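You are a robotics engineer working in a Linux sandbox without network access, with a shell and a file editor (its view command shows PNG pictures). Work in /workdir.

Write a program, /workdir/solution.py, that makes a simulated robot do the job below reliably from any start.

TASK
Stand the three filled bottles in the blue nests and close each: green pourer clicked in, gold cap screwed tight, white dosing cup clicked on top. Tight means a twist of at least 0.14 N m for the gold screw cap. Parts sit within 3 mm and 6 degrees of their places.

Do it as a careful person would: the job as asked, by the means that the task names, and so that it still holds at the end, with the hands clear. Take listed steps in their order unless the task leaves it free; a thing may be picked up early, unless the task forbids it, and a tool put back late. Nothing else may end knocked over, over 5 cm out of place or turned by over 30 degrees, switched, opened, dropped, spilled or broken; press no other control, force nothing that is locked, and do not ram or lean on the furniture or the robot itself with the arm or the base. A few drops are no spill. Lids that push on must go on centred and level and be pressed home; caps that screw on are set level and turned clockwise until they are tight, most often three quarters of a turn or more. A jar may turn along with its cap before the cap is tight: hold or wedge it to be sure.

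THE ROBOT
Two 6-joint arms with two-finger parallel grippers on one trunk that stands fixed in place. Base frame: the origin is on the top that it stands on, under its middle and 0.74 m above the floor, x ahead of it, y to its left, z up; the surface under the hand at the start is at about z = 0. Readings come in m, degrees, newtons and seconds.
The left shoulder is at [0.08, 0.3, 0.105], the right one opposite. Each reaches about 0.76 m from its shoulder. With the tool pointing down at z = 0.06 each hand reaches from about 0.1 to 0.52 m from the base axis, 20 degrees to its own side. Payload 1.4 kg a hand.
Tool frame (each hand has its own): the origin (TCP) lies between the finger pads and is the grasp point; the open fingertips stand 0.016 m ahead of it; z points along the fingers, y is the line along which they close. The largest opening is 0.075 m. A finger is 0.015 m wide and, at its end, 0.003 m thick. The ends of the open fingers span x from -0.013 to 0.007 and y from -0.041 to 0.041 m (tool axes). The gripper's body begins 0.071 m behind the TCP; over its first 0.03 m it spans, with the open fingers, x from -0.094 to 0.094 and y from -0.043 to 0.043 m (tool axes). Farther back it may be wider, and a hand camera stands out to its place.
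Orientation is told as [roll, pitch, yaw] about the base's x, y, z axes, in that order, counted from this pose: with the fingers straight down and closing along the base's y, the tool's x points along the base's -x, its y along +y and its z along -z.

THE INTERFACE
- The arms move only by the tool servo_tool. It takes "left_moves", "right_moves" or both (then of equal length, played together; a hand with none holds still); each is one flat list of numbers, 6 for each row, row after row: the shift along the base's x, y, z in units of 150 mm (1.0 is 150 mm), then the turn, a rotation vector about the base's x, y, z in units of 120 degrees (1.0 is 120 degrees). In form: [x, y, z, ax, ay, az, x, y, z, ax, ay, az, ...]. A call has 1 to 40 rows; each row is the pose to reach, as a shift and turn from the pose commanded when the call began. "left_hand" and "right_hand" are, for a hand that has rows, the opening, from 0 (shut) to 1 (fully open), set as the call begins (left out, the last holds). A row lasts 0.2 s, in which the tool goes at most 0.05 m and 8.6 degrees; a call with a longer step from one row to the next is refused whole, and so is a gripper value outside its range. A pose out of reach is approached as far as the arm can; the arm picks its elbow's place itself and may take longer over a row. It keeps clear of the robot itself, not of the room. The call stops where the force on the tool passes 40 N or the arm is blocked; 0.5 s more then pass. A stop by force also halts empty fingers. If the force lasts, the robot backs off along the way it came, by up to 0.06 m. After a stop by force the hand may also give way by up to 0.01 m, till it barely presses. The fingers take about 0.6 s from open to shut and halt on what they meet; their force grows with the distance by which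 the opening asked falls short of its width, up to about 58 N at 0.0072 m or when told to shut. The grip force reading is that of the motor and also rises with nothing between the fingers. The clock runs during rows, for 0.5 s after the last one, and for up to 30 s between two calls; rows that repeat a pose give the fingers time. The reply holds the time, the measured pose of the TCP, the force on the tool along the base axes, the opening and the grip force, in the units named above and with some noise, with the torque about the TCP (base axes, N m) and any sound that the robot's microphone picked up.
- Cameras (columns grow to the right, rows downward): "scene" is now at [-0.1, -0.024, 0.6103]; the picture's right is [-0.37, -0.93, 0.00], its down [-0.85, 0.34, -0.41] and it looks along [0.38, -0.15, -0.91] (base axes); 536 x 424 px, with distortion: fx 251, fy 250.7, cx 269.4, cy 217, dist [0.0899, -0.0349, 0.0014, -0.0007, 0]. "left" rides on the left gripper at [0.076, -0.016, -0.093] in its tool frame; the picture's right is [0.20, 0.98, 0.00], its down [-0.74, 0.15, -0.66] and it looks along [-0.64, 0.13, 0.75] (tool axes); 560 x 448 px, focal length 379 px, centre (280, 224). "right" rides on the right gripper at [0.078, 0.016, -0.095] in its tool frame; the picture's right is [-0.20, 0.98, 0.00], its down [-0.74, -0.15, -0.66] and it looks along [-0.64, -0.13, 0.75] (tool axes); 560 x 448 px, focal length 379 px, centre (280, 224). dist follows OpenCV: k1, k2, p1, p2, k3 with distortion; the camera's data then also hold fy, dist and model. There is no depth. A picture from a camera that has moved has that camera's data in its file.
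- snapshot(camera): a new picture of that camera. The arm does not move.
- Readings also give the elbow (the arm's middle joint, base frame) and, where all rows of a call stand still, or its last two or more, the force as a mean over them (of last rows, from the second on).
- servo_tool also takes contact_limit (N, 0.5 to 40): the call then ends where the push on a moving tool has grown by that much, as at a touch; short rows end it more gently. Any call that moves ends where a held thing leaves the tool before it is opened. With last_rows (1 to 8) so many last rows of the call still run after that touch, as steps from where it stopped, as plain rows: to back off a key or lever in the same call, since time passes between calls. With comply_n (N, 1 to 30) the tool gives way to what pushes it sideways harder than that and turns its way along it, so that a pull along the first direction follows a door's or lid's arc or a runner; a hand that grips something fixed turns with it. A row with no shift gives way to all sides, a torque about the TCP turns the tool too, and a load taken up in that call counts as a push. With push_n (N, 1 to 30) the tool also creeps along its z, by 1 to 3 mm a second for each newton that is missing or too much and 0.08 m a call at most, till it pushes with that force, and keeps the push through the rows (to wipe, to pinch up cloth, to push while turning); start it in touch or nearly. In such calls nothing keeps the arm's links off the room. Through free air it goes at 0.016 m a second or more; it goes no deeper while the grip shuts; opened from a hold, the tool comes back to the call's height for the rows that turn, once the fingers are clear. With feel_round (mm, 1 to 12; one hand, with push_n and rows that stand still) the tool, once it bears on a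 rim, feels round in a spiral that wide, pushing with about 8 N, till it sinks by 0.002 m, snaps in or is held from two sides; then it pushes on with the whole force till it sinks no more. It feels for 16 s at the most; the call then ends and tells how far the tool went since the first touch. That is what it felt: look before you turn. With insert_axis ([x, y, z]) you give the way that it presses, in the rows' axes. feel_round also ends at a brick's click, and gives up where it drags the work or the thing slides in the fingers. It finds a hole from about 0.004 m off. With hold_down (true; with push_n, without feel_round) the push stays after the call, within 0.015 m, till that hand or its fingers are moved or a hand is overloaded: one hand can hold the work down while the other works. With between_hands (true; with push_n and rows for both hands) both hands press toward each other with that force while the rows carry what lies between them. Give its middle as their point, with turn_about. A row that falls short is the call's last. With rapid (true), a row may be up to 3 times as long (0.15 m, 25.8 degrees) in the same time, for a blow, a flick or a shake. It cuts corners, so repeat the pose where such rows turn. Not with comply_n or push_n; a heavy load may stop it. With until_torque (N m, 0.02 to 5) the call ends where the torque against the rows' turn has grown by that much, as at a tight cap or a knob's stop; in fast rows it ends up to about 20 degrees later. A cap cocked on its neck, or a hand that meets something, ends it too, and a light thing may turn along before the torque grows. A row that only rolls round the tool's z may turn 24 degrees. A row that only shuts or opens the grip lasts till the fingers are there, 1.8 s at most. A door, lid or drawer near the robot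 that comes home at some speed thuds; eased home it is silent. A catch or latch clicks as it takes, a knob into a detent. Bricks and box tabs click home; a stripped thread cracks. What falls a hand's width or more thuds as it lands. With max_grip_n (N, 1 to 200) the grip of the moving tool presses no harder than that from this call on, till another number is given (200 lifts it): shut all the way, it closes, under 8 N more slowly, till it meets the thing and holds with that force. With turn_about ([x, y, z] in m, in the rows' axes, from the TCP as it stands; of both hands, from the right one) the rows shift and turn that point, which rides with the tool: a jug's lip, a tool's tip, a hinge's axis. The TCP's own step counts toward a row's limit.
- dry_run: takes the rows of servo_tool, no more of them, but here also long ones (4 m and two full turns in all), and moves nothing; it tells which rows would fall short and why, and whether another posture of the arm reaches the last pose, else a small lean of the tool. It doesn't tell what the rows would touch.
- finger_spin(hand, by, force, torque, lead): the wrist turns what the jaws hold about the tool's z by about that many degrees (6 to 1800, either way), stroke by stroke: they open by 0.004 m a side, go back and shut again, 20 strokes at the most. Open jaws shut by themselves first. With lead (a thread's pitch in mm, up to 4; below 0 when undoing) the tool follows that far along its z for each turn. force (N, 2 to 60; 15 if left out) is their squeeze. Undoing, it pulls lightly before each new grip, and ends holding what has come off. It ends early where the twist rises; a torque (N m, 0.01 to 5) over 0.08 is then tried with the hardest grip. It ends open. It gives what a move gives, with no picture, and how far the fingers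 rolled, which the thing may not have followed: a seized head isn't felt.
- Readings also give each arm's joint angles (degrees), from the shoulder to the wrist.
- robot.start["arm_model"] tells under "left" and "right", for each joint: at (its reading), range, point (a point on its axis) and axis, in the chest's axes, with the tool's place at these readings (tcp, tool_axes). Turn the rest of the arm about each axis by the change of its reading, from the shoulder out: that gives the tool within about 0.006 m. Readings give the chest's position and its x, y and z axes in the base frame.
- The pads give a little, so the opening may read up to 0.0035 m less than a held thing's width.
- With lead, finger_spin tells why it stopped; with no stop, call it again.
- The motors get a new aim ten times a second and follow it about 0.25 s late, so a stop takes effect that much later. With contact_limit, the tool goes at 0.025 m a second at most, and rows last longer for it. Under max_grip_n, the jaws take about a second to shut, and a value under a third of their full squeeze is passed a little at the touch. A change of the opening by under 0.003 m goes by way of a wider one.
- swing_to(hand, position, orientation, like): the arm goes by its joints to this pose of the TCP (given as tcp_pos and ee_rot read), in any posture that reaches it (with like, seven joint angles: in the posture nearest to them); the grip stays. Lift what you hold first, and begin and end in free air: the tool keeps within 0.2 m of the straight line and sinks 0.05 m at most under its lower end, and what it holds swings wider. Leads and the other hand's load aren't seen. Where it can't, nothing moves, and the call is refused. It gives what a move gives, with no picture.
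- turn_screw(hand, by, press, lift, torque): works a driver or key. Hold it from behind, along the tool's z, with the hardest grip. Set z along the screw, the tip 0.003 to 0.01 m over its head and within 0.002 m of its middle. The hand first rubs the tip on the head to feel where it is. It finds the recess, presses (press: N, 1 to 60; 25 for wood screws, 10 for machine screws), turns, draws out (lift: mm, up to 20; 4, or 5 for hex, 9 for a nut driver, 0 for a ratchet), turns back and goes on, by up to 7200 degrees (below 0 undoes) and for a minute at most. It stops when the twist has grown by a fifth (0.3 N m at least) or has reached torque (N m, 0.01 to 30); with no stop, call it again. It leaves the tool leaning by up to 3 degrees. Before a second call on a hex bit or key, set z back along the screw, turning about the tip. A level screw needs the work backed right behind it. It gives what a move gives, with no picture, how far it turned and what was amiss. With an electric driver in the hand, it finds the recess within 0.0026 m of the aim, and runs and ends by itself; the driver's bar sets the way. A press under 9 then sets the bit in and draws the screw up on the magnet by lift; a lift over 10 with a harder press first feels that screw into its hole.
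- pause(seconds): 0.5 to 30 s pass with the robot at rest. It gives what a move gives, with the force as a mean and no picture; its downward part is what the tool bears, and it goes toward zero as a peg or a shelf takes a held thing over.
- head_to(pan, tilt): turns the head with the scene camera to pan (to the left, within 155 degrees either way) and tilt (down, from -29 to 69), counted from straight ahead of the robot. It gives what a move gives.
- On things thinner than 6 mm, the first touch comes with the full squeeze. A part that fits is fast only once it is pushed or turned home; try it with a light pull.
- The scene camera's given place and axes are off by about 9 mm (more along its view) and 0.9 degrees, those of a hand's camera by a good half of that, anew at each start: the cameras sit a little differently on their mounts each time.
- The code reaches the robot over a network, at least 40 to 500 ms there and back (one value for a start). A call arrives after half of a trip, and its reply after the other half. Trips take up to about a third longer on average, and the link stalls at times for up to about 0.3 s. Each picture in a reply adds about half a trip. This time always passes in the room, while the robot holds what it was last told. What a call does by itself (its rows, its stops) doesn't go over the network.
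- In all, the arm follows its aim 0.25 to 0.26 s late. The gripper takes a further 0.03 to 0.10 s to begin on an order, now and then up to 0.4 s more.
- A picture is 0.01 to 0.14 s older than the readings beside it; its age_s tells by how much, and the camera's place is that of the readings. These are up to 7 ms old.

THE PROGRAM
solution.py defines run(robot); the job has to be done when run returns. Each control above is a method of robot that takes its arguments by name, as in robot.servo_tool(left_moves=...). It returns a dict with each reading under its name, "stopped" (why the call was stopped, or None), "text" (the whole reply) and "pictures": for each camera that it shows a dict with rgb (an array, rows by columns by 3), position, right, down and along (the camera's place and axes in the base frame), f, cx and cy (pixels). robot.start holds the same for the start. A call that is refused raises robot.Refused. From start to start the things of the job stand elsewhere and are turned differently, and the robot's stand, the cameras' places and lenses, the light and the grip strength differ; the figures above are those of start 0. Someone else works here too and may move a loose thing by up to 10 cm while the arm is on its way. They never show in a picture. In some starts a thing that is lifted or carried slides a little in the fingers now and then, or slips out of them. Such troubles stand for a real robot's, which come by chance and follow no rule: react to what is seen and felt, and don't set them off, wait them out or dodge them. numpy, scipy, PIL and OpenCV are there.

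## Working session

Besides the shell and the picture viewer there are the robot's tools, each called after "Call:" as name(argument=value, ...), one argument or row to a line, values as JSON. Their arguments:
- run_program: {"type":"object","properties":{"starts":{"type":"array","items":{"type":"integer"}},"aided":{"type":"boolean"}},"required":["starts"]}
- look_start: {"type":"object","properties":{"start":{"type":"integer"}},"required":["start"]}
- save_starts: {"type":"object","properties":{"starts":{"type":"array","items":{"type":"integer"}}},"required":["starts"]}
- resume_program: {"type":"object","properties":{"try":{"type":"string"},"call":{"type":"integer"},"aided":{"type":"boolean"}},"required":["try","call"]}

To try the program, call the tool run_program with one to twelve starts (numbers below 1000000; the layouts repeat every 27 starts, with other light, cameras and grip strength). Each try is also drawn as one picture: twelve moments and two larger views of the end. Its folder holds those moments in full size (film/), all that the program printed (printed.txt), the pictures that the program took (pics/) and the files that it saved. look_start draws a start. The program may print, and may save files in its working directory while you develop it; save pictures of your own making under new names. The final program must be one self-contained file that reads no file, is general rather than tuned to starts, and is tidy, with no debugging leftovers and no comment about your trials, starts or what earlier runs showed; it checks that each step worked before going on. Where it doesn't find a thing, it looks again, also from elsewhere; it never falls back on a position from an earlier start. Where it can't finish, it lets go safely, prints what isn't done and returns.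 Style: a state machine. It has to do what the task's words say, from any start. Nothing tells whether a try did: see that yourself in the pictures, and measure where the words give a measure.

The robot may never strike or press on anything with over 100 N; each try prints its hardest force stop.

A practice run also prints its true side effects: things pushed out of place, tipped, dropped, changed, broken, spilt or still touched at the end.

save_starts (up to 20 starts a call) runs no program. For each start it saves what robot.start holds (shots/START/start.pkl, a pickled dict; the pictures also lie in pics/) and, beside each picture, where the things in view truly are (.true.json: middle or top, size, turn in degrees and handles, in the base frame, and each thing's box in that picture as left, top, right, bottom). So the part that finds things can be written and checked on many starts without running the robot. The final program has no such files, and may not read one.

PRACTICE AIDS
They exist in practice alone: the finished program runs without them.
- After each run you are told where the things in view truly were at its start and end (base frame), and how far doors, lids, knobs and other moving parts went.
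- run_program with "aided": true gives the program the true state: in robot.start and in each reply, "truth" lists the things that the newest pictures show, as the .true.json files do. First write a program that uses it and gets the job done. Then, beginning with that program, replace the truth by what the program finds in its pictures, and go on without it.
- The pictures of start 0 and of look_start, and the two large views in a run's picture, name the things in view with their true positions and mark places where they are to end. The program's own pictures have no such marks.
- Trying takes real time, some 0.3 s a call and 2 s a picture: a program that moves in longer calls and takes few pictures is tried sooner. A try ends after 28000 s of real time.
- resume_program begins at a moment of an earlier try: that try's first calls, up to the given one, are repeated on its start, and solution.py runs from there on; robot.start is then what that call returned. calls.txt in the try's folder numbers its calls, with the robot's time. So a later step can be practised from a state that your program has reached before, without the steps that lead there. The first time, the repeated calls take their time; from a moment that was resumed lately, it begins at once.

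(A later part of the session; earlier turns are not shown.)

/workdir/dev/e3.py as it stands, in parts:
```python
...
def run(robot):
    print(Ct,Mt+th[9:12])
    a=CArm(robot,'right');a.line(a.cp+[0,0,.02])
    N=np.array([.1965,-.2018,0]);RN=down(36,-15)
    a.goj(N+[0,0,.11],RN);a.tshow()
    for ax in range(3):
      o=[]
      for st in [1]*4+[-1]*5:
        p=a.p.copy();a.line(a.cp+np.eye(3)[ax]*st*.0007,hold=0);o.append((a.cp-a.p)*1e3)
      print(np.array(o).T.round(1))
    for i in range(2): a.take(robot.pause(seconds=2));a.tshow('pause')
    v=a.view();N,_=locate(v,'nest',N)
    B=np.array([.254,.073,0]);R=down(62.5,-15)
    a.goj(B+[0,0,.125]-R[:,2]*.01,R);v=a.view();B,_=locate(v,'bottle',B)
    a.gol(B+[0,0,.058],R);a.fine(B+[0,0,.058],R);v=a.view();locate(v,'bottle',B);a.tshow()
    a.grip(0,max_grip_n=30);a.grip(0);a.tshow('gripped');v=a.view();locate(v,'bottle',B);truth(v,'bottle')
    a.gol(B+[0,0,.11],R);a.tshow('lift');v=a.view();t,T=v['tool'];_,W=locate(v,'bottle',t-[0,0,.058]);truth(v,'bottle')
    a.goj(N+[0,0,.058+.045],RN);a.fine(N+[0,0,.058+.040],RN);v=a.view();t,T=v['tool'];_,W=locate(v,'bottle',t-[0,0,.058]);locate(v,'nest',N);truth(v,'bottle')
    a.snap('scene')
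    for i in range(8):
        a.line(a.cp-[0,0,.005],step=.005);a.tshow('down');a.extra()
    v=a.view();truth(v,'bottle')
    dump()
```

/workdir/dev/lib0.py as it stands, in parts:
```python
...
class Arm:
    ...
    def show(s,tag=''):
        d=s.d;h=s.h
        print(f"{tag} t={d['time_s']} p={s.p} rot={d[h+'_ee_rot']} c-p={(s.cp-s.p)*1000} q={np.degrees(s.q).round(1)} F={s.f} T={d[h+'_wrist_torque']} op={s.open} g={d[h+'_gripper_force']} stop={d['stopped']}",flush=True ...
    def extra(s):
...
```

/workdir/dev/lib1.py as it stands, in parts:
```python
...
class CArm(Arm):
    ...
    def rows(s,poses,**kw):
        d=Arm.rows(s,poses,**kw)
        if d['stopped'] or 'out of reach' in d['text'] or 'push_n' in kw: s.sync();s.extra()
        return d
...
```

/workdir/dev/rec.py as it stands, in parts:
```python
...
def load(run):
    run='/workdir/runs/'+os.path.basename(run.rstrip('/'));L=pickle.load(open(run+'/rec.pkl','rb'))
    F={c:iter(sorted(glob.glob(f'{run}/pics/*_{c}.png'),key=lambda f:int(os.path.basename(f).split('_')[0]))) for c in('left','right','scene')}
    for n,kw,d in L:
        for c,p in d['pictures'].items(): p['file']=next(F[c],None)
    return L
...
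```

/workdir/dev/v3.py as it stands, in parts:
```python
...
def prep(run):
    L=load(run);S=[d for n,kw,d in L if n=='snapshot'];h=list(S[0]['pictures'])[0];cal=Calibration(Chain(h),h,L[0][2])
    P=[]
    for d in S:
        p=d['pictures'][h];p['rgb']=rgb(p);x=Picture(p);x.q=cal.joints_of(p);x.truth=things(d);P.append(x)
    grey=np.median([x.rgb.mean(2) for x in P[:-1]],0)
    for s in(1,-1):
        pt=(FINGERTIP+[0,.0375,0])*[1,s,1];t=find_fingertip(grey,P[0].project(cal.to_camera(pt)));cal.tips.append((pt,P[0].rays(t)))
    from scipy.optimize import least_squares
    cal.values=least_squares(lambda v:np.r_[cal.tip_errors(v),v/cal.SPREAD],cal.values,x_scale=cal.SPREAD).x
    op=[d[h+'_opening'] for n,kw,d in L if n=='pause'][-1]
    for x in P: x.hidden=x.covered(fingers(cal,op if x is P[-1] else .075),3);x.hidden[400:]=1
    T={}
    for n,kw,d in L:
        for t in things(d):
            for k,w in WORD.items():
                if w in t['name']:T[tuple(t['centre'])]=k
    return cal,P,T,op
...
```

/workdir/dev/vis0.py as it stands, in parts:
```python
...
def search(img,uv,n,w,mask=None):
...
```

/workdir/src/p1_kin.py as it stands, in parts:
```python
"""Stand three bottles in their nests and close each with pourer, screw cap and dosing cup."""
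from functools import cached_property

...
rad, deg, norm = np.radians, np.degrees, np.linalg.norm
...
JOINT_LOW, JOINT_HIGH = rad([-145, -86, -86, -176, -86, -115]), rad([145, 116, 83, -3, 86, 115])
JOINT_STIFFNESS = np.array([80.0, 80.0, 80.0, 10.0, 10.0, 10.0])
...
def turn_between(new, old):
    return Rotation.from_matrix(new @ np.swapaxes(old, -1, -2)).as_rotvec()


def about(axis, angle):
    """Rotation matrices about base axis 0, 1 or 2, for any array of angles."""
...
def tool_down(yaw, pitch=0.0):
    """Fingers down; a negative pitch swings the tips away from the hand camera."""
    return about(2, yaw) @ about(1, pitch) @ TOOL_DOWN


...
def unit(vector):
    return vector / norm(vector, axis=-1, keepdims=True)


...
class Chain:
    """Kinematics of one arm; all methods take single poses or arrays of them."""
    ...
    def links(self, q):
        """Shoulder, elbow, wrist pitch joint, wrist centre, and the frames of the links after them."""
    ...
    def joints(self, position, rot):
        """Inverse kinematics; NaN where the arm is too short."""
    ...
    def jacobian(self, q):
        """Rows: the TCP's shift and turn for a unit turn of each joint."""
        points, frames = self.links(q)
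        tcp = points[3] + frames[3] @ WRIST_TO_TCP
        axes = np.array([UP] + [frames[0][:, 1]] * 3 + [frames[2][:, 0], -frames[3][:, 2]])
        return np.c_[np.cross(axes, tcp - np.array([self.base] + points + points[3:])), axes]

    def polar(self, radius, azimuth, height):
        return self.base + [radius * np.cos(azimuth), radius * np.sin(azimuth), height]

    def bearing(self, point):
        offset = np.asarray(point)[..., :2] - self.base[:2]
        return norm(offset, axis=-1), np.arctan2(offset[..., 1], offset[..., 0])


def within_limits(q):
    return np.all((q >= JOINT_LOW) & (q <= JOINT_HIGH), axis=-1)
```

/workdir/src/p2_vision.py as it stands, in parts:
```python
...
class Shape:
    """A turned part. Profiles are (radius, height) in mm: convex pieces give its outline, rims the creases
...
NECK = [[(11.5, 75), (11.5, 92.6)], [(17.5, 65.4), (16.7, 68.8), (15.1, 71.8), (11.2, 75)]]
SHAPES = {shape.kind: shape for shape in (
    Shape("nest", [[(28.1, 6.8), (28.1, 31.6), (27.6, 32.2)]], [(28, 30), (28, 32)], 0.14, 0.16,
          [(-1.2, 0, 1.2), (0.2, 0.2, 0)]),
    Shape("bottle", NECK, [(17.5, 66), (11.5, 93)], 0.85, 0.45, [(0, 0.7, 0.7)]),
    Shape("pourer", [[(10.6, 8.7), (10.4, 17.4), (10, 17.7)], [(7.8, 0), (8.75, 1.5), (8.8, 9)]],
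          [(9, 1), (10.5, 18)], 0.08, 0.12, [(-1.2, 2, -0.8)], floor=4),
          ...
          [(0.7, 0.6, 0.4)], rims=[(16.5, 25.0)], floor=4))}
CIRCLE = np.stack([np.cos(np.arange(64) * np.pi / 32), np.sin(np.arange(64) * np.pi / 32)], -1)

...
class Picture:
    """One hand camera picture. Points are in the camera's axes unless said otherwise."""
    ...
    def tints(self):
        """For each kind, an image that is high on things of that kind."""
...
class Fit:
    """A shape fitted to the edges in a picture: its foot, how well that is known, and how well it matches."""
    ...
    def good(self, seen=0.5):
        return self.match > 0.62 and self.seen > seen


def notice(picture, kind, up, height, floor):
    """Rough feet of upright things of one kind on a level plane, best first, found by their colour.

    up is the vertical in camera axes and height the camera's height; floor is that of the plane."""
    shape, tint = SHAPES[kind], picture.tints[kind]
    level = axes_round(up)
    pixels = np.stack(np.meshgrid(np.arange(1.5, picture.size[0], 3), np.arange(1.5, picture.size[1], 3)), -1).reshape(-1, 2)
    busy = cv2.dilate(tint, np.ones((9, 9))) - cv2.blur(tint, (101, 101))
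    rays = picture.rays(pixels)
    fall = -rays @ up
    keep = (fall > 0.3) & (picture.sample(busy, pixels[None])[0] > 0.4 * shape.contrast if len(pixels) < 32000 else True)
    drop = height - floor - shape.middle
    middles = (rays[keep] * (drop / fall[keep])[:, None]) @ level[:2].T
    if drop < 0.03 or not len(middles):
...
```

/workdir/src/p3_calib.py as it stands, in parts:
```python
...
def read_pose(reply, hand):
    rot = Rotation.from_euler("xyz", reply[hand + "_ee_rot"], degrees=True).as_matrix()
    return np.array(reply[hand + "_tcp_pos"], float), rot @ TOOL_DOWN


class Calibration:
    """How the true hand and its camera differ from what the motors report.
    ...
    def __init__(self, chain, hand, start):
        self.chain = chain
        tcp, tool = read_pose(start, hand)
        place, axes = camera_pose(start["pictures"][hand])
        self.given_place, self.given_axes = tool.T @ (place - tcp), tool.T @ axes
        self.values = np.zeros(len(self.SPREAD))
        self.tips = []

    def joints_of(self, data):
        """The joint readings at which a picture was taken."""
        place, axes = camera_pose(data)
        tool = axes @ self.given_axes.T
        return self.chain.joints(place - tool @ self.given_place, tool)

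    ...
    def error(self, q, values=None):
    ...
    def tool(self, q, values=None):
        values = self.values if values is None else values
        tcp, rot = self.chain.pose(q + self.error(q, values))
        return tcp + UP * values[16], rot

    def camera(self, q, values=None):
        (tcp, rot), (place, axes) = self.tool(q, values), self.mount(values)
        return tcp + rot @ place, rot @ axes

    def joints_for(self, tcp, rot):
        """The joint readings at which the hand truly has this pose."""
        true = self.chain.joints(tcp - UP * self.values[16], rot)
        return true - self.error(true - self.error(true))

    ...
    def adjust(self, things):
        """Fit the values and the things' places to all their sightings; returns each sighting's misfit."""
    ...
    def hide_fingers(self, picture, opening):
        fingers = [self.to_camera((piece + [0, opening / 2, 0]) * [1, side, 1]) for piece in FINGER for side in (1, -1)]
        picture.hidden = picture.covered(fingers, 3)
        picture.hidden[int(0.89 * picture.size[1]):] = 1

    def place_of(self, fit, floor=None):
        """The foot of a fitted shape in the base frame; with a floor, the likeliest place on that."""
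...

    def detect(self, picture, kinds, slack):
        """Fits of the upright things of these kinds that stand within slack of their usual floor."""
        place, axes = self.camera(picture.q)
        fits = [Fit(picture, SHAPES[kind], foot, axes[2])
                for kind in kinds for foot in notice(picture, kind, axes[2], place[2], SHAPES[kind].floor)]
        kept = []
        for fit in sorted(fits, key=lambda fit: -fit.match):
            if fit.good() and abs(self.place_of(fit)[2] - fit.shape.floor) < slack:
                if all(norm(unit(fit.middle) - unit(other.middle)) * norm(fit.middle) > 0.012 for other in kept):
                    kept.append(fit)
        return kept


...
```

```bash
cd /workdir; python - <<'E'
s=open('src/p3_calib.py').read()
old=s[s.index('    def detect(self'):]
new='''    def stands(self, fit, slack):
        """Whether the fit's size agrees, within a share of its distance, with a thing on its usual floor."""
        return fit.good() and norm(self.place_of(fit) - self.place_of(fit, fit.shape.floor)) < slack * norm(fit.middle)

    def detect(self, picture, slack):
        """Fits of the upright things in a picture; where two claim the same spot, the better one."""
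        place, axes = self.camera(picture.q)
        fits = [Fit(picture, shape, foot, axes[2])
                for shape in SHAPES.values() for foot in notice(picture, shape, axes[2], place[2], shape.floor)]
        kept = []
        for fit in sorted(fits, key=lambda fit: -fit.match):
            apart = [norm(unit(fit.middle) - unit(other.middle)) * norm(fit.middle) for other in kept]
            if self.stands(fit, slack) and min(apart, default=1) > 0.012:
                kept.append(fit)
        return kept


class Thing:
    """Something that stands on the bench or in the tray, with the fits that tell where."""

    def __init__(self, shape, foot):
        self.shape, self.kind, self.foot = shape, shape.kind, foot
        self.fits, self.doubt, self.gone = [], 0, False
        self.stack = []


def gather(calibration, fits, things, gate):
    """Add each fit to the thing that it shows, or to a new one."""
    for fit in fits:
        foot = calibration.place_of(fit, fit.shape.floor)
        near = [thing for thing in things
                if thing.kind == fit.shape.kind and not thing.gone and norm((thing.foot - foot)[:2]) < gate]
        if not near:
            near = [Thing(fit.shape, foot)]
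            things += near
        min(near, key=lambda thing: norm(thing.foot - foot)).fits.append(fit)


def map_out(calibration, pictures):
    """Calibrate the arm on a series of overlapping pictures, and return the things that they show."""
    things, fits = [], []
    for picture in pictures:
        found = calibration.detect(picture, 0.15)
        fits += found
        gather(calibration, [fit for fit in found if fit.match > 0.75], things, 0.025)
        if any(len(thing.fits) > 1 for thing in things):
            calibration.adjust(things)
    for slack, gate in ((0.08, 0.018), (0.06, 0.012)):
        fits = [Fit(fit.picture, fit.shape, fit.foot, calibration.camera(fit.picture.q)[1][2], reaches=(3, 2))
                for fit in fits]
        things = []
        gather(calibration, [fit for fit in fits if calibration.stands(fit, slack)], things, gate)
        if things:
            calibration.adjust(things)
    return things
'''
s=s.replace(old,new);open('src/p3_calib.py','w').write(s)
s=open('src/p2_vision.py').read()
s=s.replace("def notice(picture, kind, up, height, floor):","def notice(picture, shape, up, height, floor):").replace("    shape, tint = SHAPES[kind], picture.tints[kind]\n","    tint = picture.tints[shape.kind]\n")
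s=s.replace("CIRCLE = np","""WHOLE_BOTTLE = Shape("bottle", [NECK[0], [(16, 0), (17.5, 2.5)] + NECK[1]], [(17.5, 66), (11.5, 93)], 0.6, 0.45,
                     [(0.6, 0.6, 0.6), (-0.7, 0, 0.7)])
CIRCLE = np""",1)
open('src/p2_vision.py','w').write(s)
E
cat > src/p4_arm.py <<'E'
from p3_calib import *  # build: drop


# ---------------------------------------------------------------- moving

FULL_OPENING = 0.075
RING, CRUISE = 0.2, 0.17  # radius and height at which the hand swings round its base


class Halt(Exception):
    """A move ended early or could not be made."""


class Arm:
    """One arm. Poses are true ones, as the calibration has them; joint vectors are the motors' readings."""

    def __init__(self, robot, hand):
        self.robot, self.hand, self.chain = robot, hand, Chain(hand)
        self.calibration = Calibration(self.chain, hand, robot.start)
        self.snaps = 0
        self.read(robot.start)
        self.aim, self.trim = self.q, np.zeros(6)

    def read(self, reply):
        self.q = self.chain.joints(*read_pose(reply, self.hand))
        self.opening = reply[self.hand + "_opening"]
        self.twist = reply[self.hand + "_wrist_torque"][2]
        self.snaps += len(re.findall(r"heard:.*(?:snap|click)", reply.get("text", "")))

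    @property
    def pose(self):
        return self.calibration.tool(self.q)

    def snapshot(self):
        data = self.robot.snapshot(camera=self.hand)["pictures"][self.hand]
        picture = Picture(data)
        picture.q = self.calibration.joints_of(data)
        self.calibration.hide_fingers(picture, self.opening)
        return picture

    def rows(self, path):
        (start, facing), (places, rots) = self.chain.pose(self.aim), self.chain.pose(np.asarray(path))
        rows = np.c_[(places - start) / 0.15, turn_between(rots, facing) / rad(120)]
        return {self.hand + "_moves": rows.ravel().tolist()}

    def paced(self, path, step, angle):
        """How many steps of this length or angle each point of a path of joint vectors lies from its start."""
        places, rots = self.chain.pose(path)
        turns = norm(turn_between(rots[1:], rots[:-1]), axis=1)
        return np.r_[0, np.cumsum(np.maximum(norm(np.diff(places, axis=0), axis=1) / step, turns / angle) + 1e-9)]

    def play(self, path, step=0.03):
        """Go through the joint vectors, easing in and out, at most step metres a row."""
        path = finer(np.vstack([self.aim, path]))
        if not np.isfinite(path).all():
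            raise Halt("a pose is out of reach")
        marks = self.paced(path, step, rad(8))
        pieces = int(marks[-1] / 25) + 1
        ease = np.linspace(0, 1, int(1.5 * marks[-1] / pieces) + 2)[1:]
        for piece in range(pieces):
            rows = along(path, marks, (piece + ease ** 2 * (3 - 2 * ease)) * marks[-1] / pieces)
            self.send(np.vstack([rows, rows[-1]]))

    def send(self, path, **options):
        reply = self.robot.servo_tool(**self.rows(path), **options)
        self.read(reply)
        self.aim = path[-1]
        trouble = reply["stopped"] or next((line for line in reply["text"].splitlines() if "out of reach" in line), None)
        if trouble:
            self.aim, self.trim = self.q, np.zeros(6)
            raise Halt(trouble)

    def grip(self, opening, force=None):
        options = {self.hand + "_hand": min(opening / FULL_OPENING, 1.0)}
        if force:
            options["max_grip_n"] = force
        self.send([self.aim] * (6 if force else 3), **options)

    def first_short(self, path):
        """The index of the first of at most 40 joint vectors that the robot would not reach, or None."""
        try:
            text = self.robot.dry_run(**self.rows(path))["text"]
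        except self.robot.Refused:
            return 0
        short = re.search(r"fall short: rows? (\d+)", text)
        return int(short[1]) - 1 if short else None

    def accepts(self, path):
        path = finer(np.vstack([self.aim, path]))
        marks = self.paced(path, 0.04, rad(20))
        return self.first_short(along(path, marks, np.linspace(0, marks[-1], min(int(marks[-1]) + 3, 41))[1:])) is None

    def travel(self, legs, step=0.03):
        """Play free moves; where the arm comes to rest then tells what it has really been told."""
        self.trim = np.zeros(6)
        for leg in legs:
            self.play(leg, step)
            self.aim = self.aim + 0.3 * (self.q - self.aim)

    def loaded(self, tcp, rot, force):
        """The aim at which the soft joints hold the tool in this pose and press with this force."""
        q = self.calibration.joints_for(tcp, rot)
        return q + self.trim + self.chain.jacobian(q)[:, :3] @ force / JOINT_STIFFNESS

    def move(self, tcp, rot, force=(0, 0, 0), step=0.01):
        self.play([self.loaded(tcp, rot, force)], step)

    def settle(self, tcp, rot, tolerance=0.0005):
        """Move to a pose in free air, and trim the aim until the readings agree with it."""
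        self.move(tcp, rot)
        for _ in range(3):
            if norm((self.pose[0] - tcp) * [1, 1, 0.5]) < tolerance:
                return
            self.correct(tcp, rot)
            self.move(tcp, rot)

    def correct(self, tcp, rot):
        self.trim = np.clip(self.trim + self.calibration.joints_for(tcp, rot) - self.q, -rad(2), rad(2))

    def reach(self, tcp, rot, most_lean=0.0):
        """Joints for poses, the tool leaning outward as little as it must; NaN where that isn't enough."""
        tcp, rot = np.asarray(tcp), np.asarray(rot)
        swing = about(2, self.chain.bearing(tcp)[1])
        best = np.full(np.broadcast_shapes(tcp.shape[:-1], rot.shape[:-2]) + (6,), np.nan)
        for lean in np.arange(most_lean, -1e-9, -rad(2)):
            q = self.calibration.joints_for(tcp, swing @ about(1, -lean) @ np.swapaxes(swing, -1, -2) @ rot)
            best = np.where(within_limits(q)[..., None], q, best)
        return best


def finer(path, angle=rad(3)):
    counts = np.nan_to_num(np.abs(np.diff(path, axis=0)).max(1) / angle).astype(int) + 1
    return np.vstack([path[:1]] + [np.linspace(a, b, n + 1)[1:] for a, b, n in zip(path, path[1:], counts)])


def along(path, marks, wanted):
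    return np.stack([np.interp(wanted, marks, joint) for joint in path.T], -1)


# ---------------------------------------------------------------- keeping clear

# Spheres (x, y, z, radius) in tool axes; for the fingers, y counts from the pad's face.
FINGER_SPHERES = np.array([(1, 2, 11, 6), (-1, 3, -4, 9), (-8, 7, -24, 15), (-17, 12, -52, 22)]) * 1e-3
HAND_SPHERES = np.array([(x, y, -96, 25) for x in (-70, -35, 0, 35, 70) for y in (-19, 19)]
                        + [(78, 0, -130, 40), (-44, 0, -130, 45), (-44, 0, -170, 45)]) * 1e-3
MAST_FOOT, MAST_TOP, MAST_RADIUS = np.zeros(3), np.array([-0.1, 0.0, 0.6]), 0.033


class Planner:
    """Finds ways for an arm among upright cylinders, each (x, y, radius, top), and past the robot's mast."""

    def __init__(self, arm, cylinders, opening, load=()):
        self.arm, self.chain = arm, arm.chain
        fixed = [(0, 0, 0.048, 0.06), (*(self.chain.base[:2] * [1, -1]), 0.07, 0.45)]
        self.cylinders = np.array(list(cylinders) + fixed)
        fingers = [(FINGER_SPHERES + [0, opening / 2, 0, 0]) * [1, side, 1, 1] for side in (1, -1)]
        self.spheres = np.vstack([*fingers, HAND_SPHERES, np.reshape(load, (-1, 4))])

    def clearance(self, path):
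        """The least gap along a path of joint vectors; -1 if a part of it is out of reach."""
        if not within_limits(np.clip(path, JOINT_LOW, JOINT_HIGH)).all():
            return -1.0
        q = finer(np.asarray(path), rad(2))
        tcp, rot = self.arm.calibration.tool(q)
        _, elbow, wrist, _ = self.chain.links(q + self.arm.calibration.error(q))[0]
        shares = np.linspace(0, 1, 6)[:, None]
        centres = np.concatenate([tcp[:, None] + self.spheres[:, :3] @ np.swapaxes(rot, 1, 2),
                                  elbow[:, None] * shares + wrist[:, None] * (1 - shares)], 1)
        radii = np.r_[self.spheres[:, 3], np.full(len(shares), 0.04)]
        aside = norm(centres[..., None, :2] - self.cylinders[:, :2], axis=-1) - self.cylinders[:, 2]
        over = centres[..., 2:] - self.cylinders[:, 3]
        things = np.hypot(np.maximum(aside, 0), np.maximum(over, 0)).min(-1)
        mast = norm(np.cross(centres - MAST_FOOT, unit(MAST_TOP - MAST_FOOT)), axis=-1) - MAST_RADIUS
        return (np.minimum(things, mast) - radii).min()

    def waypoint(self, q, pitch, radius=None, height=CRUISE):
        """Joints for the hand, turned as it is at q, at cruising height and if given at another radius."""
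        tcp, rot = self.arm.calibration.tool(q)
        own_radius, azimuth = self.chain.bearing(tcp)
        place = self.chain.polar(radius or own_radius, azimuth, max(height, tcp[2]) if radius is None else height)
        return self.arm.reach(place, tool_down(np.arctan2(-rot[0, 1], rot[1, 1]), pitch), rad(16))

    def route(self, goal, pitch=0.0, wanted=0.015):
        """Legs from where the arm is to the goal's joints: straight if near, else up, in, round and out."""
        start = self.arm.q
        ends = self.arm.calibration.tool(np.array([start, goal]))[0]
        near = norm((ends[1] - ends[0])[:2]) < 0.13 and abs(start[5] - goal[5]) < rad(100)
        ways = [[goal]] if near else []
        over = [self.waypoint(q, pitch) for q in (start, goal)]
        if near:
            ways.append([*over, goal])
        for height in (CRUISE, CRUISE + 0.02):
            for radius in (RING, RING - 0.03, RING + 0.04):
                ring = [self.waypoint(q, pitch, radius, height) for q in (start, goal)]
                for rise, sink in ((1, 1), (0, 1), (1, 0), (0, 0)):
                    ways.append(over[:rise] + ring + over[1:1 + sink] + [goal])
        enough = min(wanted, self.clearance([start, start]) - 0.002, self.clearance([goal, goal]) - 0.002)
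        best, best_gap = None, min(enough, 0.003)
        for way in ways:
            gap = self.clearance([start] + way)
            if gap >= enough:
                return way
            if gap > best_gap:
                best, best_gap = way, gap
        return best
E
sed -i 's/^from functools import cached_property/import re\nfrom functools import cached_property/' src/p1_kin.py; grep -n "out of reach" -r runs/*/printed.txt | head -3; grep -rn "reach" runs/00[5-9]*/calls.txt | head -3; python - <<'E'
import pickle,glob
for f in glob.glob('/workdir/runs/*/log.pkl'):
    try:L=pickle.load(open(f,'rb'))
    except Exception as e: continue
    seen=set()
    def walk(x):
        if isinstance(x,dict):
            if 'text' in x:
                for l in x['text'].split('\n'):
                    if any(w in l for w in('reach','short','heard','stopp')):
                        k=l[:25]
                        if k not in seen: seen.add(k);print(f[-20:],l[:260])
        elif isinstance(x,(list,tuple)):
            for y in x:walk(y)
    walk(L)
E
```

```text
runs/005_start0/printed.txt:55:   | right hand out of reach, approached as far as the arm can: row 8 (row 8: joint 4 at its end (1 is at the shoulder); short by 0.008 m and 3.0 degrees) | right joints allow a turn about the tool's z of: [130.0, -110.0]
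runs/005_start0/printed.txt:58:   | right hand out of reach, approached as far as the arm can: row 1 (row 1: joint 4 at its end (1 is at the shoulder); short by 0.007 m and 0.0 degrees) | right joints allow a turn about the tool's z of: [130.0, -110.0]
runs/007_start0/printed.txt:45:   | right hand out of reach, approached as far as the arm can: row 2 (row 2: the arm would meet the robot's body; short by 0.003 m and 0.0 degrees) | right joints allow a turn about the tool's z of: [130.0, 0.0]
```

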